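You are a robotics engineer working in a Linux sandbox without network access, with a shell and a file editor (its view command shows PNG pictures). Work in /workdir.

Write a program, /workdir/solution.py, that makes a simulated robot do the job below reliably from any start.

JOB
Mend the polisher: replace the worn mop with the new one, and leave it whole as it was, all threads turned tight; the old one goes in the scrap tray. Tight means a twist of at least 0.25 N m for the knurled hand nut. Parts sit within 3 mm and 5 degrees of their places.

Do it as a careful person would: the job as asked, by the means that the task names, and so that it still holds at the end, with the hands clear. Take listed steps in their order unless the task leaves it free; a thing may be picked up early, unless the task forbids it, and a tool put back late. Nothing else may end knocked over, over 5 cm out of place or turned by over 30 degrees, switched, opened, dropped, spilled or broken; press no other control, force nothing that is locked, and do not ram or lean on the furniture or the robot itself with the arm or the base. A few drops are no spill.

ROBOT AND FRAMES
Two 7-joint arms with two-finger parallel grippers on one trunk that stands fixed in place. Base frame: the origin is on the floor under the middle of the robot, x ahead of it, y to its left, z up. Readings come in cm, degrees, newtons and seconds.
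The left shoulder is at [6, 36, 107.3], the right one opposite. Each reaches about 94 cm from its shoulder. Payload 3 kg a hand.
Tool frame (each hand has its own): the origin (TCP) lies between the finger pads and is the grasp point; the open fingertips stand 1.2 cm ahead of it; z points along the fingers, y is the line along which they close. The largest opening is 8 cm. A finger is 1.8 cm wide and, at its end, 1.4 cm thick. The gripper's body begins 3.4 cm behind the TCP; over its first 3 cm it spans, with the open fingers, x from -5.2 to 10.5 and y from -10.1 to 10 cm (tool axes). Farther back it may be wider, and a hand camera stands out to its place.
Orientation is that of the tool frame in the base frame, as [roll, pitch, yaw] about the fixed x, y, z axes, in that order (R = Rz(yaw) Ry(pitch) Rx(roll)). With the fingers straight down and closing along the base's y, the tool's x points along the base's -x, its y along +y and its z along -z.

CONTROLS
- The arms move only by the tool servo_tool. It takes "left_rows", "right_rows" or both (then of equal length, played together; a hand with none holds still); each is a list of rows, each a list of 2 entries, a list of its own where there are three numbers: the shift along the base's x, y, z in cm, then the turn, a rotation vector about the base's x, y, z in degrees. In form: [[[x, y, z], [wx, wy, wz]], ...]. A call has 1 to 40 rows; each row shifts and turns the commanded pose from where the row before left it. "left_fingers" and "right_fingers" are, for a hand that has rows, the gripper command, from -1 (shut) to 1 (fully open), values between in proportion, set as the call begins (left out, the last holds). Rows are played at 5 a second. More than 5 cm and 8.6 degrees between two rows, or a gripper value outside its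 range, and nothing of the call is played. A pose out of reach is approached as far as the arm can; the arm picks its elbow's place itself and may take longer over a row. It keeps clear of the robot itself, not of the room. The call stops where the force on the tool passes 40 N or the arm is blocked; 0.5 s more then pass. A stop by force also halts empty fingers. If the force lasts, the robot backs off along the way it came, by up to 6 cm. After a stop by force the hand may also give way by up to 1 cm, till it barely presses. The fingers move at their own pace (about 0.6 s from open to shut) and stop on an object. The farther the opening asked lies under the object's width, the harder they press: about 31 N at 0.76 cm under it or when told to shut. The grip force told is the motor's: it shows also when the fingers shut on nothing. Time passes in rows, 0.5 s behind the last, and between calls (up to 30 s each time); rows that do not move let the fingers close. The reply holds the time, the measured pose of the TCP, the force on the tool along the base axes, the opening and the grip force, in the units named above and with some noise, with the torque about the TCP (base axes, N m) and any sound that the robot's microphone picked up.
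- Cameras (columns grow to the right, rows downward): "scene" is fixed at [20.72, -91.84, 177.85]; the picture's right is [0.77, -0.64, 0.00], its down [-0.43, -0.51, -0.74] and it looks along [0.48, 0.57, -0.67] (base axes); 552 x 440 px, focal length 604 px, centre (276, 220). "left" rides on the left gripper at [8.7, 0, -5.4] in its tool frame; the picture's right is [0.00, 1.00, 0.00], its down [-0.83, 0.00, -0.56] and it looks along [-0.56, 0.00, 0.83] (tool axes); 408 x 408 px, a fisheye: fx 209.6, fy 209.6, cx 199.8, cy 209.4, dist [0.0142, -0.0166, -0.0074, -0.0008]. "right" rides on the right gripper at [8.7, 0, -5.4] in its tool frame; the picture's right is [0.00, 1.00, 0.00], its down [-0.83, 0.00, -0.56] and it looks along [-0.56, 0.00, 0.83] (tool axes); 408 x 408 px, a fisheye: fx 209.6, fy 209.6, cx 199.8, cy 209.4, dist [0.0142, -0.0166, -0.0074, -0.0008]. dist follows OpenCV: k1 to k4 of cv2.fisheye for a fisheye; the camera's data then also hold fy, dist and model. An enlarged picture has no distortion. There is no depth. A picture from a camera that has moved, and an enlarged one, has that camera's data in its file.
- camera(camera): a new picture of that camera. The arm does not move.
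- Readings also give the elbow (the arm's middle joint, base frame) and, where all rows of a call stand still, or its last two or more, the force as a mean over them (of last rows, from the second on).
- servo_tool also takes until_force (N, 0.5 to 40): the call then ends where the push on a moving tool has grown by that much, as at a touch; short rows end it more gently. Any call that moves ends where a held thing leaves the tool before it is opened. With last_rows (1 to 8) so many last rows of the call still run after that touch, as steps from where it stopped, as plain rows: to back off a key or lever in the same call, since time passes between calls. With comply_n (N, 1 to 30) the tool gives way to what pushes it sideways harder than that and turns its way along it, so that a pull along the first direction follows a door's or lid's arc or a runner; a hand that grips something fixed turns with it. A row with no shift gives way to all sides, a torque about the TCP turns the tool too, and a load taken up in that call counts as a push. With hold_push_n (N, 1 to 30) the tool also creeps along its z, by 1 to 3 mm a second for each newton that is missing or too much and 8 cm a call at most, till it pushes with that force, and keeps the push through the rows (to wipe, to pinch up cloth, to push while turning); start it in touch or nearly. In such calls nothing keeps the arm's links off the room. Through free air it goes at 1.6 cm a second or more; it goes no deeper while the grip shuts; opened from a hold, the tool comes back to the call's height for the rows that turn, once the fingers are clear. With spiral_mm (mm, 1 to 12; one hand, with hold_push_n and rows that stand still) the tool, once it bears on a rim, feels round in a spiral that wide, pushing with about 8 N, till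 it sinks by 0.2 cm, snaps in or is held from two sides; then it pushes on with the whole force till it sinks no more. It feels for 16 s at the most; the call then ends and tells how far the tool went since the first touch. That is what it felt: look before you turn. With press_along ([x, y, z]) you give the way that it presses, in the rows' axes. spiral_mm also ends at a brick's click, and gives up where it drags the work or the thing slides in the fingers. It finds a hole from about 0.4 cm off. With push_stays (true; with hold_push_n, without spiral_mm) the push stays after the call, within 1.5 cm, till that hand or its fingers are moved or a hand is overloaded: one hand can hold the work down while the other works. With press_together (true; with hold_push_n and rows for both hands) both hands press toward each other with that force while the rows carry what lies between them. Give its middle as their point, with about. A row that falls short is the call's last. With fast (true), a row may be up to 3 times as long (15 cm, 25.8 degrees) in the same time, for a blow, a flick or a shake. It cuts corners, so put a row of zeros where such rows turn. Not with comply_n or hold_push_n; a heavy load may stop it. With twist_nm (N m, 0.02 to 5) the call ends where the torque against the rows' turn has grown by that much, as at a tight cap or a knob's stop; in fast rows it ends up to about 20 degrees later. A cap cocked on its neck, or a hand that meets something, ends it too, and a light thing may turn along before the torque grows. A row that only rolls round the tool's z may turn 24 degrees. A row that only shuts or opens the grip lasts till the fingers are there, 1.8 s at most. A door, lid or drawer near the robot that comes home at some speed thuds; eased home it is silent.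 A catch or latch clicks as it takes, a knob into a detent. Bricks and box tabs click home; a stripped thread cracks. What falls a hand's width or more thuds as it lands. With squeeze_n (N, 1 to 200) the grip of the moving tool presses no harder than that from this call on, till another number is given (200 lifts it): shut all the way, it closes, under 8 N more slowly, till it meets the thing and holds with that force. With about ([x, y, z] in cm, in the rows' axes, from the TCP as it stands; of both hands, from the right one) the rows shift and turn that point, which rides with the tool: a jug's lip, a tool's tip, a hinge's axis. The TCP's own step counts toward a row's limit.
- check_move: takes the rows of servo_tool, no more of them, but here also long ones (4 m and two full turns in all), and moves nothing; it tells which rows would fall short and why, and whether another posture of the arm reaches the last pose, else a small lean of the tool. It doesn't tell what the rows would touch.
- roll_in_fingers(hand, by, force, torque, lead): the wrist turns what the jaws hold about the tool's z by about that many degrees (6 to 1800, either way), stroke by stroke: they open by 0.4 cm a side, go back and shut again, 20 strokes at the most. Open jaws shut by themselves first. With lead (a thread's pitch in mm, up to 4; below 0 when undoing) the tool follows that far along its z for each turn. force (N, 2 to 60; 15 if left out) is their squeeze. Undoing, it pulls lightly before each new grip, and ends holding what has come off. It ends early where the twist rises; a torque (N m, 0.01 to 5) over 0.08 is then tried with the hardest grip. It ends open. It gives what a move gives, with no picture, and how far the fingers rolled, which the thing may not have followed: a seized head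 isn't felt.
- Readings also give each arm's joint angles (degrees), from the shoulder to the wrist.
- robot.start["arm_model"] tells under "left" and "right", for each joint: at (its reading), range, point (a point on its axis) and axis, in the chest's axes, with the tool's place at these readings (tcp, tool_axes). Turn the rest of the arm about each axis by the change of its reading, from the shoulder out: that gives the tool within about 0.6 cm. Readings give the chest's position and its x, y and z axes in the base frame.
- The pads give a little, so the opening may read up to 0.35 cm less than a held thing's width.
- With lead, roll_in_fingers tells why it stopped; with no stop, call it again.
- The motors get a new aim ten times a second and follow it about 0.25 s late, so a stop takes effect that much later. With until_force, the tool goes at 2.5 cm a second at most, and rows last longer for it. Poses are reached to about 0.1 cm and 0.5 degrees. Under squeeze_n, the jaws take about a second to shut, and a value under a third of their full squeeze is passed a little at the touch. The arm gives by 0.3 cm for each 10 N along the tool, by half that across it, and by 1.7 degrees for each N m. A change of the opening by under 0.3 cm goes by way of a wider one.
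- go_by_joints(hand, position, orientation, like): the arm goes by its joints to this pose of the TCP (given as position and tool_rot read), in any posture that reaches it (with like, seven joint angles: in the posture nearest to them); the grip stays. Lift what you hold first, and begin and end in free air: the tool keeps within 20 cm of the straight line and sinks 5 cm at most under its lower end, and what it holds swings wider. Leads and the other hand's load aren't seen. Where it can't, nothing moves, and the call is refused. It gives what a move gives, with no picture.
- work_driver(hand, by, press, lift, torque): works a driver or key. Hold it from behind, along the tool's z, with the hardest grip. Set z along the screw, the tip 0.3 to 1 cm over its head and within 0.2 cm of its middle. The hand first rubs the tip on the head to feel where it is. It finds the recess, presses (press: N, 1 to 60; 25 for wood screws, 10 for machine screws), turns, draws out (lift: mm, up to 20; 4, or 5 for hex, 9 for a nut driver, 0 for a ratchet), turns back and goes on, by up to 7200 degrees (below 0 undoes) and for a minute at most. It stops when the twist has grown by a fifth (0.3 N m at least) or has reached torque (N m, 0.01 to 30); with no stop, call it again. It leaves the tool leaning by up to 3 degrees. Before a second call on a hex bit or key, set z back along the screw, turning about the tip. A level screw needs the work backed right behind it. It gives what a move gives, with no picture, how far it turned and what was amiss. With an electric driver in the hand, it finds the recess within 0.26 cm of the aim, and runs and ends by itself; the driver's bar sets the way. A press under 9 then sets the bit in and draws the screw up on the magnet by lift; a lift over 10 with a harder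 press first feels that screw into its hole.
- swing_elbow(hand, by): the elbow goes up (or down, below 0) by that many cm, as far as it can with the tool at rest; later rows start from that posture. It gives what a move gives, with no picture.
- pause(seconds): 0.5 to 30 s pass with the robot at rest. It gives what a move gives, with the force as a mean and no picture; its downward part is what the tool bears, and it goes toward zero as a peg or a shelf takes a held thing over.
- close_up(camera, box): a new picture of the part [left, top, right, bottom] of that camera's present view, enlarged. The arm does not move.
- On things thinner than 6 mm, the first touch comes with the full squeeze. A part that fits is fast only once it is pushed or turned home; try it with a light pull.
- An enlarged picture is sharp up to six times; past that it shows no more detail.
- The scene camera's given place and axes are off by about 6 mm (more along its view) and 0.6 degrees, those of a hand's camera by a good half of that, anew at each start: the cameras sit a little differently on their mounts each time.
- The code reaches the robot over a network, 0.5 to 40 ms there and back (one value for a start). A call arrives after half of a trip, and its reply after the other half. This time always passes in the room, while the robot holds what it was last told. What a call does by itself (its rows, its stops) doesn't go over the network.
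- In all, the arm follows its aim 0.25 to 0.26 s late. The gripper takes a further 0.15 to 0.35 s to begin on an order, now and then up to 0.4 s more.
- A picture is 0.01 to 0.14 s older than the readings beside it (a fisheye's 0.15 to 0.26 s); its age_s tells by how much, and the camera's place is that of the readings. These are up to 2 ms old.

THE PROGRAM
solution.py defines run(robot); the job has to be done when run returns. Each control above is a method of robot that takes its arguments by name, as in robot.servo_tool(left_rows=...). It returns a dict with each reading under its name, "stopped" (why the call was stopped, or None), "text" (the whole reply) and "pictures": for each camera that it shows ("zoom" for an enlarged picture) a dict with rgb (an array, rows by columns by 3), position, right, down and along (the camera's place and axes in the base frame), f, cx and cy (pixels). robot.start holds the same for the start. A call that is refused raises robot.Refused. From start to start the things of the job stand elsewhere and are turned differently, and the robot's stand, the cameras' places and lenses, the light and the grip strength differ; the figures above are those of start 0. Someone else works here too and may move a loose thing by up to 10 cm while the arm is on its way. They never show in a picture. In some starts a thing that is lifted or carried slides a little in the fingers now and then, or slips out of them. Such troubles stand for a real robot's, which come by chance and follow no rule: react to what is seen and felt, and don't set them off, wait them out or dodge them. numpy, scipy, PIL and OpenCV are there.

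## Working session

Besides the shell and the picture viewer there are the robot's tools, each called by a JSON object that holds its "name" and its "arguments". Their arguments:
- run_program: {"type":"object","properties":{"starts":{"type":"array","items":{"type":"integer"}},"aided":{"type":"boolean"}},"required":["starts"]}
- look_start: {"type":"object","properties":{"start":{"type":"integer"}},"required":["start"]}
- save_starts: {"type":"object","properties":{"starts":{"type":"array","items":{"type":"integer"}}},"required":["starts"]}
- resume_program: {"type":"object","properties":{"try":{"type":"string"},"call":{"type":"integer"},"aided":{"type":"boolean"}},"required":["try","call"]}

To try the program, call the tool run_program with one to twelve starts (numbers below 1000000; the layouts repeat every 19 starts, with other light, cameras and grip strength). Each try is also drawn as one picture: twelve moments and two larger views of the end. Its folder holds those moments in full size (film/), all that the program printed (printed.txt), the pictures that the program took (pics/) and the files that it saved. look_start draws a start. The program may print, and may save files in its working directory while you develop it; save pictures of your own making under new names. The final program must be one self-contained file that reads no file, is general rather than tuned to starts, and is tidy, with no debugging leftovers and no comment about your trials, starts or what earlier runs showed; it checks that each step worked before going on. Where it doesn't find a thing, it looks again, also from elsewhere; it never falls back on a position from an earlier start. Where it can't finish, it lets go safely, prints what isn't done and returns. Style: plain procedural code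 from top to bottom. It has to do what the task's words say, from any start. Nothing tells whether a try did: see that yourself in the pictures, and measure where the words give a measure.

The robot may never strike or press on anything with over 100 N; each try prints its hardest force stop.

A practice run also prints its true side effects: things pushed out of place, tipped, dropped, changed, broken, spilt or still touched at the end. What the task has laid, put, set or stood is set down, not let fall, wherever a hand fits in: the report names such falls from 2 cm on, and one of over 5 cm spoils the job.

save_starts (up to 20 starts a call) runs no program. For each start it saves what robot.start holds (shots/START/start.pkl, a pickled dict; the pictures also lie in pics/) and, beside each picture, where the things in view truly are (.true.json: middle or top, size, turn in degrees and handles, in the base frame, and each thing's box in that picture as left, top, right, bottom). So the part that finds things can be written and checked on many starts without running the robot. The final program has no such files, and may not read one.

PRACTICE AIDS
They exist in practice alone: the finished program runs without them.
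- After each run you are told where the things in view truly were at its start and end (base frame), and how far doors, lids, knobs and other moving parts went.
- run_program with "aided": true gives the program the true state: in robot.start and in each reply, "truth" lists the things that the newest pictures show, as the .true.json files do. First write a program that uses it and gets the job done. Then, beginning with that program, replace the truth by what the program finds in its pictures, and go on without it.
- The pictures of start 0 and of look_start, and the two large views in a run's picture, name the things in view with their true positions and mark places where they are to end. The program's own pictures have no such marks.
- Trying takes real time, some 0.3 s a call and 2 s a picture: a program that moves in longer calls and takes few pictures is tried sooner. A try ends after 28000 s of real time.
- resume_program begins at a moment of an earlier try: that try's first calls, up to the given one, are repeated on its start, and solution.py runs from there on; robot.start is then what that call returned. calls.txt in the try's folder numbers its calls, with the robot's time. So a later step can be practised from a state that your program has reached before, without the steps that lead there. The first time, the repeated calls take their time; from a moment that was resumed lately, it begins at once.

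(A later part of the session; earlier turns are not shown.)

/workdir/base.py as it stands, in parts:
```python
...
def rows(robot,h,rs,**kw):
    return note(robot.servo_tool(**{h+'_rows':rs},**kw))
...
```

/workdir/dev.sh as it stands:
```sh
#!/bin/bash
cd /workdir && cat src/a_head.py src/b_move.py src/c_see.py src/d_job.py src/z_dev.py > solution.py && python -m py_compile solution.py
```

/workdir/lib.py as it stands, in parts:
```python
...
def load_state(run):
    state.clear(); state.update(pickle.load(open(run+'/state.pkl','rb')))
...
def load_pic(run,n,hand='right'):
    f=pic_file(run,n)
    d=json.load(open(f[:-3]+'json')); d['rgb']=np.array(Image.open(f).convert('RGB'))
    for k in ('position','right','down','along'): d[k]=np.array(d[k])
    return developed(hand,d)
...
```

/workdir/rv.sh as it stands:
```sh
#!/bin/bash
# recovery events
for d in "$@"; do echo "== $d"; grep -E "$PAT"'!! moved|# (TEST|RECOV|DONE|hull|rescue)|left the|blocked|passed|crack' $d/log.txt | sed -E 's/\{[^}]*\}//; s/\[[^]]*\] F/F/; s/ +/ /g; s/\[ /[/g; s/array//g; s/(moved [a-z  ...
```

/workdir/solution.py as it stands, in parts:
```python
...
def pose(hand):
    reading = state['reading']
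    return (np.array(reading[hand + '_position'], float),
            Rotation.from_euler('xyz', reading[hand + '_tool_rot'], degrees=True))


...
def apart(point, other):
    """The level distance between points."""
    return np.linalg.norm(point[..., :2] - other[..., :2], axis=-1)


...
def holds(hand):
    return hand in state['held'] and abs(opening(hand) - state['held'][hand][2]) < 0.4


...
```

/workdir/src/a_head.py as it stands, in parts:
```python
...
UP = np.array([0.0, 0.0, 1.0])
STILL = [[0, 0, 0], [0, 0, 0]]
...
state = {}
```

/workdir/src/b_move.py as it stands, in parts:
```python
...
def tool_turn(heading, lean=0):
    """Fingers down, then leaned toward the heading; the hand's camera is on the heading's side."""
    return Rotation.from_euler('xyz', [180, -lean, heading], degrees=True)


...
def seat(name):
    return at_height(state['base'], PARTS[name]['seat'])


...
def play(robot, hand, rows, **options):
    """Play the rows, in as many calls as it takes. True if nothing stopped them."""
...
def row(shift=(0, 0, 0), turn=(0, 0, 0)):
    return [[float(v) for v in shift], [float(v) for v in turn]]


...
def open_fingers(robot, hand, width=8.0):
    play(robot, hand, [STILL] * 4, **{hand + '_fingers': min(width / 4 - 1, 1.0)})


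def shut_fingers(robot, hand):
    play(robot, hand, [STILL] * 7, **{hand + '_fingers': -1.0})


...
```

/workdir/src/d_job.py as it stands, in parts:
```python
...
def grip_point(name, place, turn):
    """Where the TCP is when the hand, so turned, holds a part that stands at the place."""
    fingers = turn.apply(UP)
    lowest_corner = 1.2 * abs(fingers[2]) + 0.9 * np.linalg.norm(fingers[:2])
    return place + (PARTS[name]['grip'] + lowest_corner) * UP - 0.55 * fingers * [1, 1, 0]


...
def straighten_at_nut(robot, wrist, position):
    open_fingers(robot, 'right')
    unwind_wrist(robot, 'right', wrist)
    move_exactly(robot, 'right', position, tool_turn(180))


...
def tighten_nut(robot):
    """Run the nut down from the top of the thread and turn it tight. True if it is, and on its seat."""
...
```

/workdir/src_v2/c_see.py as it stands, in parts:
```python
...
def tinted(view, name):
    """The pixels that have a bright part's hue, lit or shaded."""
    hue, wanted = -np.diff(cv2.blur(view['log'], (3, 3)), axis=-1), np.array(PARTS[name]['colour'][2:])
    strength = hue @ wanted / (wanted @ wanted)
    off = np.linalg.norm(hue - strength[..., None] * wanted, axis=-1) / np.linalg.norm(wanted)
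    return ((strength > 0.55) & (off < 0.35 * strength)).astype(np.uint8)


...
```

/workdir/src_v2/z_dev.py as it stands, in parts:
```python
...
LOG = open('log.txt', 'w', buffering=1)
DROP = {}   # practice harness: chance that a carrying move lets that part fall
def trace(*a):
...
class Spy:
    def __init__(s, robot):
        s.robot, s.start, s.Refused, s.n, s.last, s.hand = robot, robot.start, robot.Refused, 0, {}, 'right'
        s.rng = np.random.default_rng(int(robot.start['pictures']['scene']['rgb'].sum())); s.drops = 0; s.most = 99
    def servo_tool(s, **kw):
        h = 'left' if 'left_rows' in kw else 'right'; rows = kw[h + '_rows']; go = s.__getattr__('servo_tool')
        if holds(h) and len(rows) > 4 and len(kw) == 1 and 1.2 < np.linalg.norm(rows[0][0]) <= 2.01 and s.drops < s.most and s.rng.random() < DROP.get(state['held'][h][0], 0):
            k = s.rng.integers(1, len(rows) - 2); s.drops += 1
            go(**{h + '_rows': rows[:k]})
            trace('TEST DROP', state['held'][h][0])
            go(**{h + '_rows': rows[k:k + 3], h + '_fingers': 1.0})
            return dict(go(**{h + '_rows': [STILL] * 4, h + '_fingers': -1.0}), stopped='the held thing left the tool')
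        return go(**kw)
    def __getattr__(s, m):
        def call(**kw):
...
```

```bash
cd /workdir && sed -n '/# seated hand nut/,/# twist/p' runs/027_start130/log.txt | sed -E "s/\[-?1[78][0-9.]*, -?[0-9.]+, /[/; s/'hand': 'right', //" | cut -c1-230
```

```text
# seated hand nut [-0.06  0.05  0.02]
412 r 848.8 [78.27, -19.01, 92.18] [-179.9] F [-0.09, -0.08, -0.08] Tz -0.02 w 7.99 0.0 q7 13.7 {'rows': 4, 'fingers': 1.0} 
413 r 850.1 [78.27, -19.01, 92.18] [-179.9] F [-0.05, -0.03, 0.12] Tz 0.01 w 7.99 0.1 q7 13.7 {'rows': 4, 'fingers': 1.0} 
414 r 850.8 [78.27, -19.01, 92.17] [-179.9] F [-0.04, 0.33, 0.39] Tz -0.02 w 7.99 0.1 q7 13.8 {'rows': 1} 
415 r 851.8 [78.34, -19.13, 92.18] [-179.9] F [-0.6, -0.1, 0.6] Tz -0.01 w 7.99 0.1 q7 13.9 {'rows': 2} 
416 r 852.7 [78.37, -18.97, 92.19] [179.8] F [-0.9, -0.2, -0.1] Tz 0.0 w 7.99 0.1 q7 14.2 {'rows': 2} 
417 r 895.9 [78.51, -18.99, 91.92] [179.2] F [0.06, 0.11, -0.17] Tz 0.01 w 6.52 0.1 q7 14.5 {'by': 540, 'force': 22, 'lead': 1.75, 'torque': 0.4} 
418 r 897.4 [78.51, -18.99, 91.92] [179.2] F [-0.12, -0.14, -0.04] Tz -0.02 w 7.99 0.2 q7 14.5 {'rows': 4, 'fingers': 1.0} 
419 r 898.1 [78.51, -18.99, 91.92] [-179.8] F [-0.6, 0.9, -0.3] Tz 0.01 w 7.99 0.0 q7 13.6 {'rows': 1} 
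420 r 899.1 [78.38, -19.06, 91.93] [-179.9] F [0.8, -0.1, 0.0] Tz -0.03 w 7.99 0.0 q7 13.6 {'rows': 2} 
421 r 900.0 [78.31, -19.02, 91.93] [179.6] F [0.8, 0.0, -0.2] Tz 0.01 w 7.99 0.0 q7 14.2 {'rows': 2} 
422 r 943.5 [78.47, -18.97, 91.66] [179.1] F [0.01, -0.01, 0.08] Tz 0.0 w 6.51 0.0 q7 14.4 {'by': 540, 'force': 22, 'lead': 1.75, 'torque': 0.4} 
423 r 945.2 [78.47, -18.97, 91.65] [179.1] F [-0.02, 0.08, 0.04] Tz 0.02 w 8.0 0.0 q7 14.4 {'rows': 4, 'fingers': 1.0} 
424 r 945.9 [78.47, -18.97, 91.65] [179.7] F [-0.1, 0.0, -1.1] Tz 0.02 w 8.0 0.0 q7 13.9 {'rows': 1} 
425 r 946.9 [78.29, -19.09, 91.67] [-180.0] F [0.2, 0.6, -0.2] Tz -0.02 w 8.0 0.0 q7 13.8 {'rows': 2} 
426 r 947.8 [78.33, -18.97, 91.66] [-180.0] F [-0.7, 0.7, 0.4] Tz -0.03 w 8.0 0.1 q7 13.9 {'rows': 2} 
427 r 991.2 [78.55, -19.0, 91.47] [179.6] F [-0.2, -0.06, -0.03] Tz -0.06 w 6.51 0.1 q7 14.4 {'by': 540, 'force': 22, 'lead': 1.75, 'torque': 0.4} 
428 r 992.8 [78.55, -19.0, 91.47] [179.6] F [0.17, -0.17, -0.16] Tz -0.02 w 8.02 0.1 q7 14.4 {'rows': 4, 'fingers': 1.0} 
429 r 993.5 [78.55, -19.0, 91.47] [-179.5] F [0.5, 0.5, 0.8] Tz -0.01 w 8.02 0.1 q7 13.6 {'rows': 1} 
430 r 994.5 [78.35, -19.11, 91.43] [-180.0] F [0.7, -0.7, -0.2] Tz 0.01 w 8.02 0.1 q7 13.8 {'rows': 2} 
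431 r 995.4 [78.37, -19.01, 91.56] [-180.0] F [0.2, 0.0, 1.1] Tz 0.0 w 8.02 0.1 q7 13.8 {'rows': 2} 
432 r 1039.2 [78.48, -18.99, 91.28] [179.9] F [-0.06, -0.11, -0.01] Tz 0.0 w 6.53 0.1 q7 14.2 {'by': 540, 'force': 22, 'lead': 1.75, 'torque': 0.4} 
433 r 1040.8 [78.48, -18.99, 91.28] [179.9] F [0.02, -0.11, 0.09] Tz -0.04 w 8.0 0.0 q7 14.2 {'rows': 4, 'fingers': 1.0} 
434 r 1041.5 [78.48, -18.99, 91.28] [-179.6] F [-0.6, -0.3, 0.0] Tz 0.01 w 8.0 0.1 q7 13.7 {'rows': 1} 
435 r 1042.5 [78.38, -19.06, 91.28] [179.9] F [1.1, -0.3, -0.2] Tz -0.02 w 8.0 0.1 q7 14.0 {'rows': 2} 
436 r 1043.4 [78.27, -19.04, 91.26] [179.9] F [-0.9, -0.8, 0.0] Tz -0.04 w 8.0 0.1 q7 13.8 {'rows': 2} 
437 r 1059.8 [78.34, -18.91, 91.24] [148.5] F [0.02, 0.04, -0.07] Tz 0.0 w 6.53 0.0 q7 43.2 {'by': 540, 'force': 22, 'lead': 1.75, 'torque': 0.4} the twist at the wrist rose to the torque asked for
# nut [0.01 0.14 0.1 ]
438 r 1061.5 [78.34, -18.91, 91.24] [148.5] F [-0.11, -0.05, 0.18] Tz 0.01 w 7.98 0.1 q7 43.2 {'rows': 4, 'fingers': 1.0} 
439 r 1062.9 [78.34, -18.86, 91.28] [178.4] F [0.9, 0.4, -0.6] Tz -0.03 w 7.98 0.0 q7 15.5 {'rows': 4} 
440 r 1063.8 [78.34, -19.15, 91.09] [179.8] F [-0.6, 0.1, 0.4] Tz 0.02 w 7.98 0.0 q7 13.8 {'rows': 2} 
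441 r 1064.7 [78.35, -19.02, 91.09] [179.7] F [0.0, 1.5, 0.5] Tz 0.0 w 7.98 0.1 q7 14.3 {'rows': 2} 
442 r 1067.3 [78.34, -18.99, 91.08] [179.7] F [0.07, 0.21, 0.09] Tz -0.32 w 4.2 42.0 q7 14.2 {'rows': 7, 'fingers': -1.0} 
443 r 1068.9 [78.36, -18.82, 91.1] [123.6] F [-0.8, 2.3, 1.7] Tz 0.29 w 4.21 42.9 q7 66.6 {'rows': 4} stopped in row 4 (right hand): the force on the tool passed its limit at 40 N (the readings are from after the
444 r 1071.1 [78.36, -18.82, 91.08] [123.7] F [-0.38, 0.12, -0.08] Tz -0.02 w 8.01 0.0 q7 66.5 {'rows': 4, 'fingers': 1.0} 
445 r 1073.1 [78.42, -18.82, 91.13] [176.1] F [1.2, 0.2, -0.8] Tz 0.02 w 8.01 0.1 q7 17.6 {'rows': 7} 
446 r 1074.1 [78.29, -19.07, 91.12] [179.8] F [-0.1, 0.3, 0.3] Tz 0.05 w 8.01 0.1 q7 14.2 {'rows': 2} 
447 r 1075.0 [78.32, -19.02, 91.12] [-179.7] F [0.5, 0.3, 0.6] Tz 0.01 w 8.01 0.0 q7 13.5 {'rows': 2} 
448 r 1077.8 [78.34, -19.01, 91.11] [-179.2] F [0.21, 0.14, 0.27] Tz -0.23 w 4.24 41.9 q7 13.1 {'rows': 7, 'fingers': -1.0} 
449 r 1079.8 [78.41, -18.83, 91.14] [121.1] F [3.2, 5.3, 0.9] Tz 0.54 w 4.22 42.4 q7 68.8 {'rows': 4} 
450 r 1082.0 [78.41, -18.83, 91.14] [121.2] F [0.25, 0.32, -0.27] Tz -0.01 w 7.99 0.1 q7 68.8 {'rows': 4, 'fingers': 1.0} 
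451 r 1083.9 [78.4, -19.0, 91.04] [175.5] F [0.6, -0.2, 0.1] Tz -0.01 w 7.99 0.0 q7 18.0 {'rows': 7} 
452 r 1084.9 [78.33, -19.15, 91.28] [180.0] F [0.6, -1.2, 0.5] Tz 0.02 w 7.99 0.1 q7 13.7 {'rows': 2} 
453 r 1085.8 [78.27, -19.0, 91.06] [179.9] F [0.3, 0.2, 0.2] Tz 0.0 w 7.99 0.0 q7 14.2 {'rows': 2} 
454 r 1088.5 [78.28, -19.01, 91.09] [-179.6] F [0.05, -0.13, 0.11] Tz -0.09 w 4.23 43.9 q7 13.6 {'rows': 7, 'fingers': -1.0} 
455 r 1089.5 [78.27, -19.01, 91.09] [179.8] F [0.4, -1.0, -0.2] Tz 1.18 w 4.26 44.2 q7 14.2 {'rows': 2} 
456 r 1090.2 [78.25, -19.01, 91.09] [179.1] F [-0.88, -0.28, 0.27] Tz 1.06 w 4.26 43.8 q7 14.7 {'rows': 1} 
457 r 1091.0 [78.25, -19.0, 91.08] [178.8] F [-1.14, -0.62, 0.72] Tz 0.96 w 4.26 43.8 q7 15.1 {'rows': 1} 
458 r 1091.7 [78.25, -19.0, 91.08] [178.6] F [-1.86, -0.14, 0.66] Tz 0.21 w 4.26 44.0 q7 15.2 {'rows': 1} 
459 r 1092.4 [78.24, -19.0, 91.08] [178.6] F [-2.0, -0.05, 0.47] Tz 0.54 w 4.26 44.7 q7 15.3 {'rows': 1} 
460 r 1093.2 [78.24, -19.0, 91.08] [178.5] F [-2.34, 0.18, 0.04] Tz 0.02 w 4.26 43.9 q7 15.3 {'rows': 1} 
461 r 1093.9 [78.24, -19.0, 91.07] [178.5] F [-1.92, -0.02, 0.15] Tz 0.5 w 4.26 44.2 q7 15.3 {'rows': 1} 
462 r 1094.7 [78.24, -19.0, 91.07] [178.5] F [-1.99, 0.09, -0.08] Tz 0.25 w 4.26 43.9 q7 15.4 {'rows': 1} 
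463 r 1095.4 [78.24, -19.0, 91.07] [178.5] F [-2.0, 0.16, 0.23] Tz 0.68 w 4.26 44.0 q7 15.3 {'rows': 1} 
464 r 1096.1 [78.25, -19.0, 91.07] [178.5] F [-1.97, -0.15, 0.29] Tz -0.22 w 4.26 44.1 q7 15.4 {'rows': 1} 
465 r 1096.9 [78.25, -19.0, 91.07] [178.5] F [-1.86, 0.18, 0.06] Tz 0.64 w 4.26 44.3 q7 15.4 {'rows': 1} 
466 r 1097.6 [78.25, -19.0, 91.07] [178.5] F [-1.76, 0.01, -0.05] Tz -0.12 w 4.26 43.7 q7 15.4 {'rows': 1} 
467 r 1098.4 [78.25, -19.0, 91.07] [178.5] F [-1.87, -0.52, -0.06] Tz 0.56 w 4.26 44.2 q7 15.4 {'rows': 1} 
# twist 12 0.42
```

```bash
cd /workdir && grep -B1 '# seated hand nut' runs/027_start126/log.txt | cut -c1-60; grep -B1 -A2 'fell short' runs/027_start{115,117,125,131}/log.txt | grep -v -E '^--' | sed -E "s/runs.027_start//; s/.log.txt//; s/F \[[^]]*\] Tz [-0-9.]+//" | cut -c1-130; cat > src/x6.py <<'E'

import pickle
def trace(*a): print('#', *a)
class Spy:
    def __init__(s, robot): s.robot, s.start, s.Refused, s.yaw = robot, robot.start, robot.Refused, None
    def __getattr__(s, m):
        def call(**kw):
            r = getattr(s.robot, m)(**kw)
            for t in r.get('truth') or []:
                if 'nut' in t['name'] and (t['yaw'] != s.yaw or m == 'roll_in_fingers'):
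                    s.yaw = t['yaw']; print(m[:5], 'nut', t['centre'][2], t['yaw'], 'hand', r['right_tool_rot'][2], 'Tz', r['right_ft_torque'][2], (r['stopped'] or '')[:30])
            return r
        return call
def run(robot):
    robot = Spy(robot)
    state.update(pickle.load(open('/workdir/runs/027_start126/state.pkl', 'rb')))
    state.update({'reading': robot.start, 'held': {}})
    wrist = state['reading']['right_joint angles'][6]
    print('tight', tighten_nut(robot))
    seated = grip_point('hand nut', seat('hand nut'), tool_turn(180))
    for k in range(3):
        print('brisk'); straighten_at_nut(robot, wrist, seated); shut_fingers(robot, 'right')
        play(robot, 'right', [row(turn=-15 * UP)] * 4)
    print('undo'); straighten_at_nut(robot, wrist, seated); shut_fingers(robot, 'right')
    for k in range(20):
        play(robot, 'right', [row(turn=1.5 * UP)] * 2); tw = []
        for _ in range(6):
            play(robot, 'right', [STILL]); tw.append(state['reading']['right_ft_torque'][2])
        print('  ', state['reading']['right_tool_rot'][2], round(np.mean(tw), 2))
    open_fingers(robot, 'right')
E
cat src/a_head.py src/b_move.py src/c_see.py src/d_job.py src/x6.py > solution.py
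```

```text
422 r 862.8 [78.43, -18.95, 92.21] [-180.0, -0.5, -179.9] F 
# seated hand nut [ 0.   -0.04  0.15]
115-613 r 1235.6 [78.62, -19.15, 97.42] [-180.0, -0.2, 179.9]  w 7.99 0.0 q7 13.6 {'rows': 7, 'until_force': 10} 
115:# fell short [ 78.6  -19.03  98.55] [ 78.62 -19.15  97.42]
115-614 close_up right
115-# measure end cap [ 78.63 -19.11  91.55] [0. 0. 0.] 0.58 0.93
117-592 r 1240.5 [78.38, -18.95, 97.38] [180.0, 0.4, -179.7]  w 8.0 0.1 q7 13.5 {'rows': 7, 'until_force': 10} 
117:# fell short [ 78.44 -19.01  98.54] [ 78.38 -18.95  97.38]
117-593 close_up right
117-# measure end cap [ 78.3  -18.9   91.54] [-0.02  0.    0.  ] 0.57 0.88
125-594 r 1235.8 [78.32, -14.0, 97.34] [179.8, -0.1, 179.9]  w 8.03 0.1 q7 17.4 {'rows': 7, 'until_force': 10} 
125:# fell short [ 78.33 -13.99  98.54] [ 78.32 -14.    97.34]
125-595 close_up right
125-# measure end cap [ 78.37 -13.92  91.54] [0.04 0.05 0.  ] 0.57 0.98
131-610 r 1222.6 [78.19, -14.01, 97.4] [179.7, 0.2, 179.7]  w 8.01 0.2 q7 17.7 {'rows': 7, 'until_force': 10} 
131:# fell short [ 78.29 -14.01  98.59] [ 78.19 -14.01  97.4 ]
131-611 close_up right
131-# measure end cap [ 78.31 -14.02  91.59] [-0.01  0.01  0.  ] 0.56 0.97
```

{"name": "resume_program", "arguments": {"try": "027_start126", "call": 422, "aided": true}}

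```text
start 126: the program ran to its end; ended at 1269 s after 243 calls; force stops 0; side effects: none; picture: runs/028_start126/film.png
truly, at the start (base frame, cm): new mop middle [91.8, -36.4, 75.6], turned -52.0 degrees; cotton mop middle [78.5, -19.0, 86.8], turned -90.0 degrees; clamp flange middle [78.5, -19.0, 89.0], turned -90.0 degrees; knurled hand nut middle [78.5, -19.0, 90.5], turned -90.0 degrees; end cap middle [78.5, -19.0, 92.4], turned -90.0 degrees; worn mop middle [78.5, -19.0, 81.6], turned -90.0 degrees; scrap tray top [84.5, 23.0, 74.4], turned -90.0 degrees
truly, at the end (base frame, cm): new mop middle [78.4, -19.0, 81.6], turned -29.0 degrees; cotton mop middle [78.4, -19.0, 86.8], turned -91.0 degrees; clamp flange middle [78.5, -18.9, 89.0], turned -89.0 degrees; knurled hand nut middle [78.5, -19.0, 90.5], turned 45.0 degrees; end cap middle [66.5, -33.1, 74.9], turned -90.0 degrees; worn mop middle [84.6, 22.4, 76.0], turned -66.0 degrees; scrap tray top [84.5, 23.0, 74.4], turned -90.0 degrees; leaflet middle [114.7, -8.6, 87.3], turned -95.0 degrees
servo nut 91.5 90.0 hand -179.9 Tz 0.04 
roll_ nut 91.3 -92.0 hand 179.6 Tz -0.01 
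roll_ nut 91.0 88.0 hand 179.7 Tz -0.02 
roll_ nut 90.8 -92.0 hand 179.7 Tz -0.02 
roll_ nut 90.5 87.0 hand 179.5 Tz 0.0 
roll_ nut 90.5 53.0 hand -171.0 Tz 0.01 the twist at the wrist rose to
# nut [ 0.09587243 -0.11268315  0.0112438 ]
servo nut 90.5 42.0 hand 120.3 Tz -0.04 
servo nut 90.5 41.0 hand 119.9 Tz 0.13 
# twist 4 0.02000000000000001
# twist 4 0.13
# twist 12 0.27499999999999997
# twist 12 0.42750000000000005
tight True
brisk
servo nut 90.5 40.0 hand 120.3 Tz 0.23 
brisk
servo nut 90.5 39.0 hand 120.4 Tz -0.01 
brisk
undo
servo nut 90.5 40.0 hand -177.5 Tz 0.14 
   -177.4 -0.16
   -174.3 -0.27
   -171.1 -0.08
   -168.2 -0.01
servo nut 90.5 41.0 hand -165.5 Tz -0.2 
   -165.1 0.09
   -162.0 -0.02
   -158.7 0.13
   -155.9 0.05
   -153.6 -0.07
servo nut 90.5 42.0 hand -151.8 Tz -0.86 
   -150.9 -0.36
servo nut 90.5 43.0 hand -148.7 Tz -0.75 
   -148.0 -0.19
servo nut 90.5 44.0 hand -145.1 Tz -0.49 
   -144.7 -0.38
   -141.4 -0.3
servo nut 90.5 45.0 hand -139.0 Tz -0.51 
   -138.4 -0.26
   -135.4 -0.1
   -132.2 -0.05
   -129.2 -0.01
   -125.8 0.04
   -122.9 0.21
   -120.0 -0.06
```

```bash
cd /workdir && python - <<'E'
p='src/z_dev.py'; s=open(p).read()
if 'SLIDE' not in s:
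    s=s.replace("DROP = {} ","SLIDE = {}\nDROP = {} ")
    s=s.replace("        return go(**kw)\n    def __getattr__","""        if holds(h) and kw.get('until_force') in (6, 10, 14, 25) and apart(pose(h)[0], state['base']) < 2 and len(rows) > 4 and s.drops < s.most and s.rng.random() < SLIDE.get(state['held'][h][0], 0):
            s.drops += 1; k = s.rng.integers(2, len(rows) - 1)
            go(**{h + '_rows': rows[:k]})
            trace('TEST DROP at spindle', state['held'][h][0])
            go(**{h + '_rows': [STILL] * 3, h + '_fingers': 1.0})
            go(**{h + '_rows': [row((state['base'][2] + 24 - pose(h)[0][2]) / 8 * UP)] * 8})
            return dict(go(**{h + '_rows': [STILL] * 4, h + '_fingers': -1.0}), stopped='the held thing left the tool')
        return go(**kw)
    def __getattr__""")
    open(p,'w').write(s)
E
./dev.sh; cat >> solution.py <<'E'
DROP.update({'end cap': 0.1, 'hand nut': 0.1, 'clamp flange': 0.05, 'cotton mop': 0.05, 'spacer': 0.15, 'worn mop': 0.03, 'new mop': 0.05})
SLIDE.update({'end cap': 0.15, 'hand nut': 0.15, 'clamp flange': 0.03, 'cotton mop': 0.02, 'spacer': 0.02, 'worn mop': 0.03, 'new mop': 0.02})
E
sed -i 's/s.most = 99/s.most = 3/' solution.py; python -m py_compile solution.py; grep -c "at spindle" solution.py
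```

```text
1
```

{"name": "run_program", "arguments": {"starts": [132,133,134,135,136,137,138,139,140,141,142,143], "aided": true}}

```text
start 132: the program ran to its end; ended at 1168 s after 720 calls; force stops 0; side effects: none; picture: runs/029_start132/film.png
truly, at the start (base frame, cm): new mop middle [70.2, -38.4, 75.6], turned 136.0 degrees; cotton mop middle [78.5, -19.0, 86.8], turned -90.0 degrees; clamp flange middle [78.5, -19.0, 89.0], turned -90.0 degrees; knurled hand nut middle [78.5, -19.0, 90.5], turned -90.0 degrees; end cap middle [78.5, -19.0, 92.4], turned -90.0 degrees; worn mop middle [78.5, -19.0, 81.6], turned -90.0 degrees; scrap tray top [84.5, 23.0, 74.4], turned -90.0 degrees
truly, at the end (base frame, cm): new mop middle [78.5, -19.0, 81.6], turned 146.0 degrees; spacer middle [78.5, -19.0, 84.2], turned -88.0 degrees; cotton mop middle [78.5, -19.0, 86.8], turned 42.0 degrees; clamp flange middle [78.5, -19.1, 89.0], turned -90.0 degrees; knurled hand nut middle [78.5, -19.0, 91.5], turned -91.0 degrees; end cap middle [66.4, -29.0, 74.9], turned -27.0 degrees; worn mop middle [85.1, 22.8, 76.0], turned -55.0 degrees; scrap tray top [84.5, 23.0, 74.4], turned -90.0 degrees
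Stopped: the hand nut was not found. Not done: put on the hand nut, put on the end cap.

start 133: the program ran to its end; ended at 789 s after 405 calls; force stops 0; side effects: ph worn was dropped, not set down; picture: runs/029_start133/film.png
truly, at the start (base frame, cm): new mop middle [78.3, -36.8, 75.6], turned 16.0 degrees; cotton mop middle [78.5, -19.0, 86.8], turned -90.0 degrees; clamp flange middle [78.5, -19.0, 89.0], turned -90.0 degrees; knurled hand nut middle [78.5, -19.0, 90.5], turned -90.0 degrees; end cap middle [78.5, -19.0, 92.4], turned -90.0 degrees; worn mop middle [78.5, -19.0, 81.6], turned -90.0 degrees; scrap tray top [84.5, 23.0, 74.4], turned -90.0 degrees; scrap tray middle [84.5, 23.0, 75.2], turned -90.0 degrees
truly, at the end (base frame, cm): new mop middle [78.1, -36.7, 75.6], turned 14.0 degrees; spacer middle [68.5, -49.0, 75.0], turned -115.0 degrees; cotton mop middle [81.8, -46.0, 75.6], turned -80.0 degrees; clamp flange middle [62.6, -20.9, 74.6], turned -90.0 degrees; knurled hand nut middle [66.5, -10.9, 74.9], turned -91.0 degrees; end cap middle [66.5, -30.8, 74.9], turned -89.0 degrees; worn mop middle [78.5, -19.0, 81.6], turned -90.0 degrees; scrap tray top [84.5, 23.0, 74.4], turned -90.0 degrees
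Stopped: the worn mop could not be picked up. Not done: lay the worn mop in the tray, put on the new mop, put on the spacer, put on the cotton mop, put on the clamp flange, put on the hand nut, put on the end cap.

start 134: the program ran to its end; ended at 1418 s after 732 calls; force stops 0; side effects: none; picture: runs/029_start134/film.png
truly, at the start (base frame, cm): new mop middle [91.4, -34.7, 75.6], turned -147.0 degrees; cotton mop middle [78.5, -19.0, 86.8], turned -90.0 degrees; clamp flange middle [78.5, -19.0, 89.0], turned -90.0 degrees; knurled hand nut middle [78.5, -19.0, 90.5], turned -90.0 degrees; end cap middle [78.5, -19.0, 92.4], turned -90.0 degrees; worn mop middle [78.5, -19.0, 81.6], turned -90.0 degrees; scrap tray top [84.5, 23.0, 74.4], turned -90.0 degrees
truly, at the end (base frame, cm): clamp flange middle [78.5, -19.0, 79.4], turned -91.0 degrees; new mop middle [78.5, -19.0, 81.6], turned -124.0 degrees; cotton mop middle [78.6, -19.0, 86.8], turned -90.0 degrees; clamp flange middle [78.5, -19.1, 89.0], turned -89.0 degrees; knurled hand nut middle [78.5, -19.0, 90.5], turned -135.0 degrees; end cap middle [78.5, -19.0, 92.4], turned -91.0 degrees; worn mop middle [84.7, 22.9, 76.0], turned -67.0 degrees; scrap tray top [84.5, 23.0, 74.4], turned -90.0 degrees
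The polisher is mended.

start 135: the program ran to its end; ended at 1448 s after 766 calls; force stops 0; side effects: none; picture: runs/029_start135/film.png
truly, at the start (base frame, cm): new mop middle [83.0, -34.0, 75.6], turned 14.0 degrees; cotton mop middle [78.5, -19.0, 86.8], turned -90.0 degrees; clamp flange middle [78.5, -19.0, 89.0], turned -90.0 degrees; knurled hand nut middle [78.5, -19.0, 90.5], turned -90.0 degrees; end cap middle [78.5, -19.0, 92.4], turned -90.0 degrees; worn mop middle [78.5, -19.0, 81.6], turned -90.0 degrees; scrap tray top [84.5, 23.0, 74.4], turned -90.0 degrees
truly, at the end (base frame, cm): clamp flange middle [78.5, -19.0, 79.4], turned -90.0 degrees; new mop middle [78.5, -19.0, 81.6], turned 27.0 degrees; cotton mop middle [78.5, -18.9, 86.8], turned -90.0 degrees; clamp flange middle [78.5, -19.1, 89.0], turned -91.0 degrees; knurled hand nut middle [78.5, -19.0, 90.5], turned -124.0 degrees; end cap middle [78.5, -19.0, 92.4], turned -89.0 degrees; worn mop middle [84.8, 22.8, 76.0], turned -65.0 degrees; scrap tray top [84.5, 23.0, 74.4], turned -90.0 degrees
The polisher is mended.

start 136: the program ran to its end; ended at 1281 s after 805 calls; force stops 0; side effects: none; picture: runs/029_start136/film.png
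truly, at the start (base frame, cm): new mop middle [84.5, -40.7, 75.6], turned 43.0 degrees; cotton mop middle [78.5, -19.0, 86.8], turned -90.0 degrees; clamp flange middle [78.5, -19.0, 89.0], turned -90.0 degrees; knurled hand nut middle [78.5, -19.0, 90.5], turned -90.0 degrees; end cap middle [78.5, -19.0, 92.4], turned -90.0 degrees; worn mop middle [78.5, -19.0, 81.6], turned -90.0 degrees; scrap tray top [84.5, 23.0, 74.4], turned -90.0 degrees
truly, at the end (base frame, cm): new mop middle [78.6, -19.0, 81.6], turned 59.0 degrees; spacer middle [78.5, -19.0, 84.2], turned -91.0 degrees; cotton mop middle [78.5, -19.0, 86.8], turned -90.0 degrees; clamp flange middle [78.5, -18.9, 89.0], turned -90.0 degrees; knurled hand nut middle [78.5, -19.0, 91.5], turned -90.0 degrees; end cap middle [66.9, -33.2, 74.9], turned 82.0 degrees; worn mop middle [84.6, 22.5, 76.0], turned -70.0 degrees; scrap tray top [84.5, 23.0, 74.4], turned -90.0 degrees
Stopped: the hand nut was not found. Not done: put on the hand nut, put on the end cap.

start 137: the program ran to its end; ended at 480 s after 257 calls; force stops 0; side effects: none; picture: runs/029_start137/film.png
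truly, at the start (base frame, cm): new mop middle [79.4, -37.0, 75.6], turned 48.0 degrees; cotton mop middle [78.5, -14.0, 86.8], turned -90.0 degrees; clamp flange middle [78.5, -14.0, 89.0], turned -90.0 degrees; knurled hand nut middle [78.5, -14.0, 90.5], turned -90.0 degrees; end cap middle [78.5, -14.0, 92.4], turned -90.0 degrees; worn mop middle [78.5, -14.0, 81.6], turned -90.0 degrees; scrap tray top [84.5, 28.0, 74.4], turned -90.0 degrees
truly, at the end (base frame, cm): new mop middle [79.4, -37.0, 75.6], turned 48.0 degrees; spacer middle [78.5, -14.0, 84.2], turned -90.0 degrees; cotton mop middle [78.5, -14.0, 86.8], turned -90.0 degrees; clamp flange middle [78.5, -14.0, 89.0], turned -90.0 degrees; knurled hand nut middle [78.5, -14.0, 91.5], turned 130.0 degrees; end cap middle [66.5, -30.0, 74.9], turned -90.0 degrees; worn mop middle [78.5, -14.0, 81.6], turned -90.0 degrees; scrap tray top [84.5, 28.0, 74.4], turned -90.0 degrees
Stopped: the hand nut was not found. Not done: take off the hand nut, take off the clamp flange, take off the cotton mop, take off the spacer, take off the worn mop, lay the worn mop in the tray, put on the new mop, put on the spacer, put on the cotton mop, put on the clamp flange, put on the hand nut, put on the end cap.

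start 138: the program ran to its end; ended at 1383 s after 690 calls; force stops 0; side effects: none; picture: runs/029_start138/film.png
truly, at the start (base frame, cm): new mop middle [79.5, -35.8, 75.6], turned -87.0 degrees; cotton mop middle [78.5, -14.0, 86.8], turned -90.0 degrees; clamp flange middle [78.5, -14.0, 89.0], turned -90.0 degrees; knurled hand nut middle [78.5, -14.0, 90.5], turned -90.0 degrees; end cap middle [78.5, -14.0, 92.4], turned -90.0 degrees; worn mop middle [78.5, -14.0, 81.6], turned -90.0 degrees; scrap tray top [84.5, 28.0, 74.4], turned -90.0 degrees
truly, at the end (base frame, cm): clamp flange middle [78.5, -14.0, 79.4], turned -90.0 degrees; new mop middle [78.5, -14.0, 81.6], turned -70.0 degrees; spacer middle [78.5, -14.0, 84.2], turned -153.0 degrees; cotton mop middle [78.5, -14.0, 86.8], turned -90.0 degrees; clamp flange middle [78.4, -14.0, 89.0], turned -90.0 degrees; knurled hand nut middle [78.5, -14.0, 90.5], turned 47.0 degrees; end cap middle [78.5, -14.0, 92.4], turned -117.0 degrees; worn mop middle [85.0, 27.8, 76.0], turned -78.0 degrees; scrap tray top [84.5, 28.0, 74.4], turned -90.0 degrees
The polisher is mended.

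start 139: the program ran to its end; ended at 1428 s after 890 calls; force stops 0; side effects: none; picture: runs/029_start139/film.png
truly, at the start (base frame, cm): new mop middle [84.0, -43.5, 75.6], turned -153.0 degrees; cotton mop middle [78.5, -19.0, 86.8], turned -90.0 degrees; clamp flange middle [78.5, -19.0, 89.0], turned -90.0 degrees; knurled hand nut middle [78.5, -19.0, 90.5], turned -90.0 degrees; end cap middle [78.5, -19.0, 92.4], turned -90.0 degrees; worn mop middle [78.5, -19.0, 81.6], turned -90.0 degrees; scrap tray top [84.5, 23.0, 74.4], turned -90.0 degrees
truly, at the end (base frame, cm): clamp flange middle [78.5, -19.0, 79.4], turned -91.0 degrees; new mop middle [78.5, -19.0, 81.6], turned -145.0 degrees; spacer middle [78.5, -19.0, 84.2], turned -74.0 degrees; cotton mop middle [78.6, -19.0, 86.8], turned -91.0 degrees; clamp flange middle [78.5, -19.0, 89.0], turned -85.0 degrees; knurled hand nut middle [78.5, -19.0, 90.5], turned -151.0 degrees; end cap middle [100.7, -38.9, 74.9], turned -73.0 degrees; worn mop middle [85.0, 22.5, 76.0], turned -73.0 degrees; scrap tray top [84.5, 23.0, 74.4], turned -90.0 degrees
Stopped: the end cap could not be picked up. Not done: put on the end cap.

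start 140: the program ran to its end; ended at 276 s after 226 calls; force stops 0; side effects: ph cap on the floor; picture: runs/029_start140/film.png
truly, at the start (base frame, cm): new mop middle [81.4, -31.8, 75.6], turned -49.0 degrees; cotton mop middle [78.5, -14.0, 86.8], turned -90.0 degrees; clamp flange middle [78.5, -14.0, 89.0], turned -90.0 degrees; knurled hand nut middle [78.5, -14.0, 90.5], turned -90.0 degrees; end cap middle [78.5, -14.0, 92.4], turned -90.0 degrees; worn mop middle [78.5, -14.0, 81.6], turned -90.0 degrees; scrap tray top [84.5, 28.0, 74.4], turned -90.0 degrees; scrap tray middle [84.5, 28.0, 75.2], turned -90.0 degrees
truly, at the end (base frame, cm): new mop middle [81.4, -31.8, 75.6], turned -49.0 degrees; spacer middle [78.5, -14.0, 84.2], turned -90.0 degrees; cotton mop middle [78.5, -14.0, 86.8], turned -90.0 degrees; clamp flange middle [78.5, -14.0, 89.0], turned -90.0 degrees; knurled hand nut middle [78.5, -14.0, 90.5], turned -90.0 degrees; end cap middle [30.6, 49.5, 0.9], turned 85.0 degrees; worn mop middle [78.5, -14.0, 81.6], turned -90.0 degrees; scrap tray top [84.5, 28.0, 74.4], turned -90.0 degrees
Stopped: the end cap was not found. Not done: take off the end cap, take off the hand nut, take off the clamp flange, take off the cotton mop, take off the spacer, take off the worn mop, lay the worn mop in the tray, put on the new mop, put on the spacer, put on the cotton mop, put on the clamp flange, put on the hand nut, put on the end cap.

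start 141: the program ran to its end; ended at 508 s after 289 calls; force stops 0; side effects: none; picture: runs/029_start141/film.png
truly, at the start (base frame, cm): new mop middle [81.4, -37.2, 75.6], turned -83.0 degrees; cotton mop middle [78.5, -19.0, 86.8], turned -90.0 degrees; clamp flange middle [78.5, -19.0, 89.0], turned -90.0 degrees; knurled hand nut middle [78.5, -19.0, 90.5], turned -90.0 degrees; end cap middle [78.5, -19.0, 92.4], turned -90.0 degrees; worn mop middle [78.5, -19.0, 81.6], turned -90.0 degrees; scrap tray top [84.5, 23.0, 74.4], turned -90.0 degrees
truly, at the end (base frame, cm): new mop middle [81.4, -37.2, 75.6], turned -83.0 degrees; spacer middle [78.5, -19.0, 84.2], turned -90.0 degrees; cotton mop middle [78.5, -19.0, 86.8], turned -90.0 degrees; clamp flange middle [78.5, -19.0, 89.0], turned -90.0 degrees; knurled hand nut middle [62.3, -12.7, 76.2], turned 179.0 degrees; end cap middle [66.3, -32.8, 74.9], turned -91.0 degrees; worn mop middle [78.5, -19.0, 81.6], turned -90.0 degrees; scrap tray top [84.5, 23.0, 74.4], turned -90.0 degrees
Stopped: the hand nut was not found. Not done: take off the hand nut, take off the clamp flange, take off the cotton mop, take off the spacer, take off the worn mop, lay the worn mop in the tray, put on the new mop, put on the spacer, put on the cotton mop, put on the clamp flange, put on the hand nut, put on the end cap.

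start 142: the program ran to its end; ended at 1114 s after 664 calls; force stops 0; side effects: none; picture: runs/029_start142/film.png
truly, at the start (base frame, cm): new mop middle [89.5, -33.8, 75.6], turned -14.0 degrees; cotton mop middle [78.5, -19.0, 86.8], turned -90.0 degrees; clamp flange middle [78.5, -19.0, 89.0], turned -90.0 degrees; knurled hand nut middle [78.5, -19.0, 90.5], turned -90.0 degrees; end cap middle [78.5, -19.0, 92.4], turned -90.0 degrees; worn mop middle [78.5, -19.0, 81.6], turned -90.0 degrees; scrap tray top [84.5, 23.0, 74.4], turned -90.0 degrees; scrap tray middle [84.5, 23.0, 75.2], turned -90.0 degrees
truly, at the end (base frame, cm): new mop middle [78.5, -19.1, 81.6], turned -3.0 degrees; spacer middle [78.5, -19.0, 84.2], turned -92.0 degrees; cotton mop middle [78.5, -19.0, 86.8], turned -91.0 degrees; clamp flange middle [78.5, -19.0, 89.0], turned -92.0 degrees; knurled hand nut middle [78.5, -19.0, 91.5], turned -91.0 degrees; end cap middle [66.3, -33.2, 74.9], turned -90.0 degrees; worn mop middle [84.8, 22.8, 76.0], turned -66.0 degrees; scrap tray top [84.5, 23.0, 74.4], turned -90.0 degrees
Stopped: the hand nut was not found. Not done: put on the hand nut, put on the end cap.

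start 143: the program ran to its end; ended at 1161 s after 679 calls; force stops 0; side effects: none; picture: runs/029_start143/film.png
truly, at the start (base frame, cm): new mop middle [71.2, -34.2, 75.6], turned -20.0 degrees; cotton mop middle [78.5, -19.0, 86.8], turned -90.0 degrees; clamp flange middle [78.5, -19.0, 89.0], turned -90.0 degrees; knurled hand nut middle [78.5, -19.0, 90.5], turned -90.0 degrees; end cap middle [78.5, -19.0, 92.4], turned -90.0 degrees; worn mop middle [78.5, -19.0, 81.6], turned -90.0 degrees; scrap tray top [84.5, 23.0, 74.4], turned -90.0 degrees
truly, at the end (base frame, cm): new mop middle [78.5, -19.0, 81.6], turned -18.0 degrees; spacer middle [78.5, -18.9, 84.2], turned -91.0 degrees; cotton mop middle [78.4, -19.0, 86.8], turned -91.0 degrees; clamp flange middle [78.5, -18.9, 89.0], turned -90.0 degrees; knurled hand nut middle [78.5, -19.0, 91.5], turned -60.0 degrees; end cap middle [62.5, -42.8, 74.9], turned -90.0 degrees; worn mop middle [84.8, 22.6, 76.0], turned -67.0 degrees; scrap tray top [84.5, 23.0, 74.4], turned -90.0 degrees
Stopped: the hand nut was not found. Not done: put on the hand nut, put on the end cap.
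```

```bash
cd /workdir; PAT='# (measure|spot) worn mop|' ./rv.sh runs/029_start133 | cut -c1-120 | head -24;  ./rv.sh runs/029_start{137,132,141,139,140} | cut -c1-120 | awk '/^==/{n=0} n++<11'
```

```text
== runs/029_start133
143 r 401.3 [78.38, -19.26, 96.54]: the held thing left the tool
 !! moved cotton mop  [78.5 -18.9 86.8] tilt 0
# TEST DROP cotton mop
 !! moved cotton mop  [81.9 -45.4 76.6] tilt 13
# rescue cotton mop right [81.58 -45.08 77.19] [0. 0. 1.] 90.0 0 0 [80.56 -60.86 74.04]
 !! moved cotton mop  [81.5 -45.3 76.6] tilt 13
204 r 493.4 [81.68, -45.07, 90.95]: the held thing left the tool
 !! moved cotton mop  [81.8 -46. 75.6] tilt 0
# TEST DROP at spindle worn mop
 !! moved worn mop  [78.5 -19. 81.6] tilt 0
# spot worn mop [80.86 -19.66 74.04] 0.47
# measure worn mop [81.48 -18.25 75.05] [0.62 1.4 1. ] 0.3 0.72
# spot worn mop [80.78 -19.65 74.04] 0.46
# measure worn mop [78.74 -18.94 76. ] [-2.04 0.72 1.95] 0.32 0.69
# spot worn mop [81.16 -19.66 74.04] 0.46
# measure worn mop [81.78 -18.85 74.38] [0.61 0.8 0.34] 0.28 0.63
# spot worn mop [80.48 -19.65 74.04] 0.48
# measure worn mop [81.96 -18.91 74.35] [1.48 0.75 0.3 ] 0.28 0.79
== runs/029_start137
# TEST DROP at spindle hand nut
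 !! moved knurled hand nut  [78.5 -14. 91.5] tilt 0
# hull hand nut [78.75 -13.61 91.89 -0.24] 0 0.15
# hull hand nut [78.75 -13.63 91.91 -0.22] 0 0.16
== runs/029_start132
# TEST DROP end cap
 !! moved end cap  [66.4 -29. 74.9] tilt 0
# hull end cap [66.53 -29.07 75.04 0.15] 0 0.03
# TEST DROP cotton mop
 !! moved cotton mop  [79.2 -28.6 77.5] tilt 25
# rescue cotton mop right [79.4 -29.12 76.75] [0. 0. 1.] 90.0 50 50 [80.6 -61.15 74.04]
 !! moved cotton mop  [74.9 -47.9 75.6] tilt 0
# TEST DROP at spindle hand nut
 !! moved knurled hand nut  [78.5 -19. 91.5] tilt 0
# hull hand nut [78.56 -19.38 92.1 -0.05] 0 0.09
== runs/029_start141
# TEST DROP end cap
 !! moved end cap  [66.3 -32.8 74.9] tilt 0
# hull end cap [66.37 -32.73 75.01 -0.01] 0 0.03
# TEST DROP hand nut
 !! moved knurled hand nut  [62.3 -12.7 76.2] tilt 90
# hull hand nut [62.85 -12.3 74.37 1.57] 1.57 0.2
# hull hand nut [62.87 -12.07 73.99 4.7 ] 1.57 0.2
== runs/029_start139
# TEST DROP at spindle end cap
 !! moved end cap  [78.6 -18.5 92.8] tilt 37
# hull end cap [78.44 -18.28 93.06 2.95] 1.57 0.07
# rescue end cap right [78.44 -18.28 93.06] [-0.98 0.19 0. ] 168.83 -15 50 [68.66 -34.91 74.03]
 !! moved end cap  [100.7 -38.9 74.9] tilt 0
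# TEST DROP end cap
# hull end cap [100.9 -38.78 75.09 -0.02] 0 0.01
 !! moved knurled hand nut  [63.7 -10.7 75.2] tilt 3
230 r 437.7 [64.69, -10.9, 96.66]: the held thing left the tool
 !! moved knurled hand nut  [65.2 -11.2 74.9] tilt 0
== runs/029_start140
# TEST DROP end cap
 !! moved end cap  [66.8 -36.3 75.1] tilt 90
# hull end cap [66.78 -36.28 75.16 1.28] 1.57 0.02
# rescue end cap right [66.78 -36.28 75.16] [0.29 0.96 0. ] 73.42 -15 50 [68.47 -30.12 74.02]
# TEST DROP end cap
 !! moved end cap  [30.6 49.5 0.9] tilt 0
```

```bash
cd /workdir && cat lib.py | head -60; grep -E 'close_up|# hull' runs/029_start137/log.txt | tail -14 | cut -c1-150;  grep -E 'close_up|# hull' runs/029_start141/log.txt | tail -14 | cut -c1-150
```

```text
import pickle,json,glob,re,time
from PIL import Image
exec(''.join(open('/workdir/src/'+f).read() for f in ['a_head.py','b_move.py','c_see.py','d_job.py']))
np.set_printoptions(precision=2,suppress=True,linewidth=190)
def trace(*a): pass
def load_state(run):
    state.clear(); state.update(pickle.load(open(run+'/state.pkl','rb')))
def pic_calls(run): return [int(l.split()[0]) for l in open(run+'/log.txt') if re.match(r'\d+ (camera|close_up)',l)]
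def pic_file(run,n):
    fs=sorted(glob.glob(run+'/pics/*.png'),key=lambda f:int(f.split('/')[-1].split('_')[0]))[3:]
    return fs[pic_calls(run).index(n)]
def load_pic(run,n,hand='right'):
    f=pic_file(run,n)
    d=json.load(open(f[:-3]+'json')); d['rgb']=np.array(Image.open(f).convert('RGB'))
    for k in ('position','right','down','along'): d[k]=np.array(d[k])
    return developed(hand,d)
def measures(run):
    n=0; hand='right'
    for l in open(run+'/log.txt'):
        m=re.match(r'(\d+) (\S+)',l)
        if m:
            n=int(m[1])
            if m[2] in 'lr': hand={'l':'left','r':'right'}[m[2]]
        m=re.match(r'# measure (.*?) \[(.*?)\] \[(.*?)\] (\S+) (\S+)',l)
        if m: yield n,hand,m[1],np.array(m[2].split(),float),np.array(m[3].split(),float),float(m[4]),float(m[5])
def hulls(run):
    n=0; pics=[]
    for l in open(run+'/log.txt'):
        m=re.match(r'(\d+) (\S+) (\S+)',l)
        if m and m[2]=='close_up': pics.append((int(m[1]),m[3]))
        m=re.match(r'# hull (.*?) \[(.*?)\] (\S+)',l)
        if m: yield m[1],np.array(m[2].split(),float),float(m[3]),pics[-5:]
48 close_up right
57 close_up right
115 close_up right
119 close_up right
123 close_up right
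127 close_up right
131 close_up right
# hull hand nut [ 78.75 -13.61  91.89  -0.24] 0 0.15 [4.43 4.43 5.24 5.35 5.33 5.35 5.24 5.35 5.33 5.35]
191 close_up right
195 close_up right
199 close_up right
203 close_up right
207 close_up right
# hull hand nut [ 78.75 -13.63  91.91  -0.22] 0 0.16 [4.46 4.46 5.27 5.44 5.35 5.71 5.27 5.44 5.35 5.71]
# hull end cap [ 66.37 -32.73  75.01  -0.01] 0 0.03 [0.9  0.9  2.26 2.36 2.39 2.19 2.12 2.14 2.33 2.29]
127 close_up right
155 close_up right
159 close_up right
163 close_up right
167 close_up right
171 close_up right
# hull hand nut [ 62.85 -12.3   74.37   1.57] 1.57 0.2 [5.45 5.43 3.81 3.75 3.75 3.81 3.81 3.75 3.75 3.81]
231 close_up right
235 close_up right
239 close_up right
243 close_up right
247 close_up right
# hull hand nut [ 62.87 -12.07  73.99   4.7 ] 1.57 0.2 [5.51 5.61 3.85 4.   3.86 3.85 3.85 4.   3.86 3.85]
```

```bash
cd /workdir && cat > t1.py <<'E'
exec(open('lib.py').read())
rows=[]
for run,ns in (('runs/029_start137',[115,119,123,127,131]),('runs/029_start141',[155,159,163,167,171])):
    load_state(run); a=[];b=[]
    for n in ns:
        v=load_pic(run,n); im=v['rgb'].copy(); m=tinted(v,'hand nut')
        cs=cv2.findContours(m,cv2.RETR_EXTERNAL,cv2.CHAIN_APPROX_SIMPLE)[0]
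        cv2.drawContours(im,cs,-1,(0,255,255),1)
        a.append(cv2.resize(im,(260,260)))
    rows.append(np.hstack(a))
Image.fromarray(np.vstack(rows)).save('m1.png')
E
python t1.py
```

```text
(no output)
```

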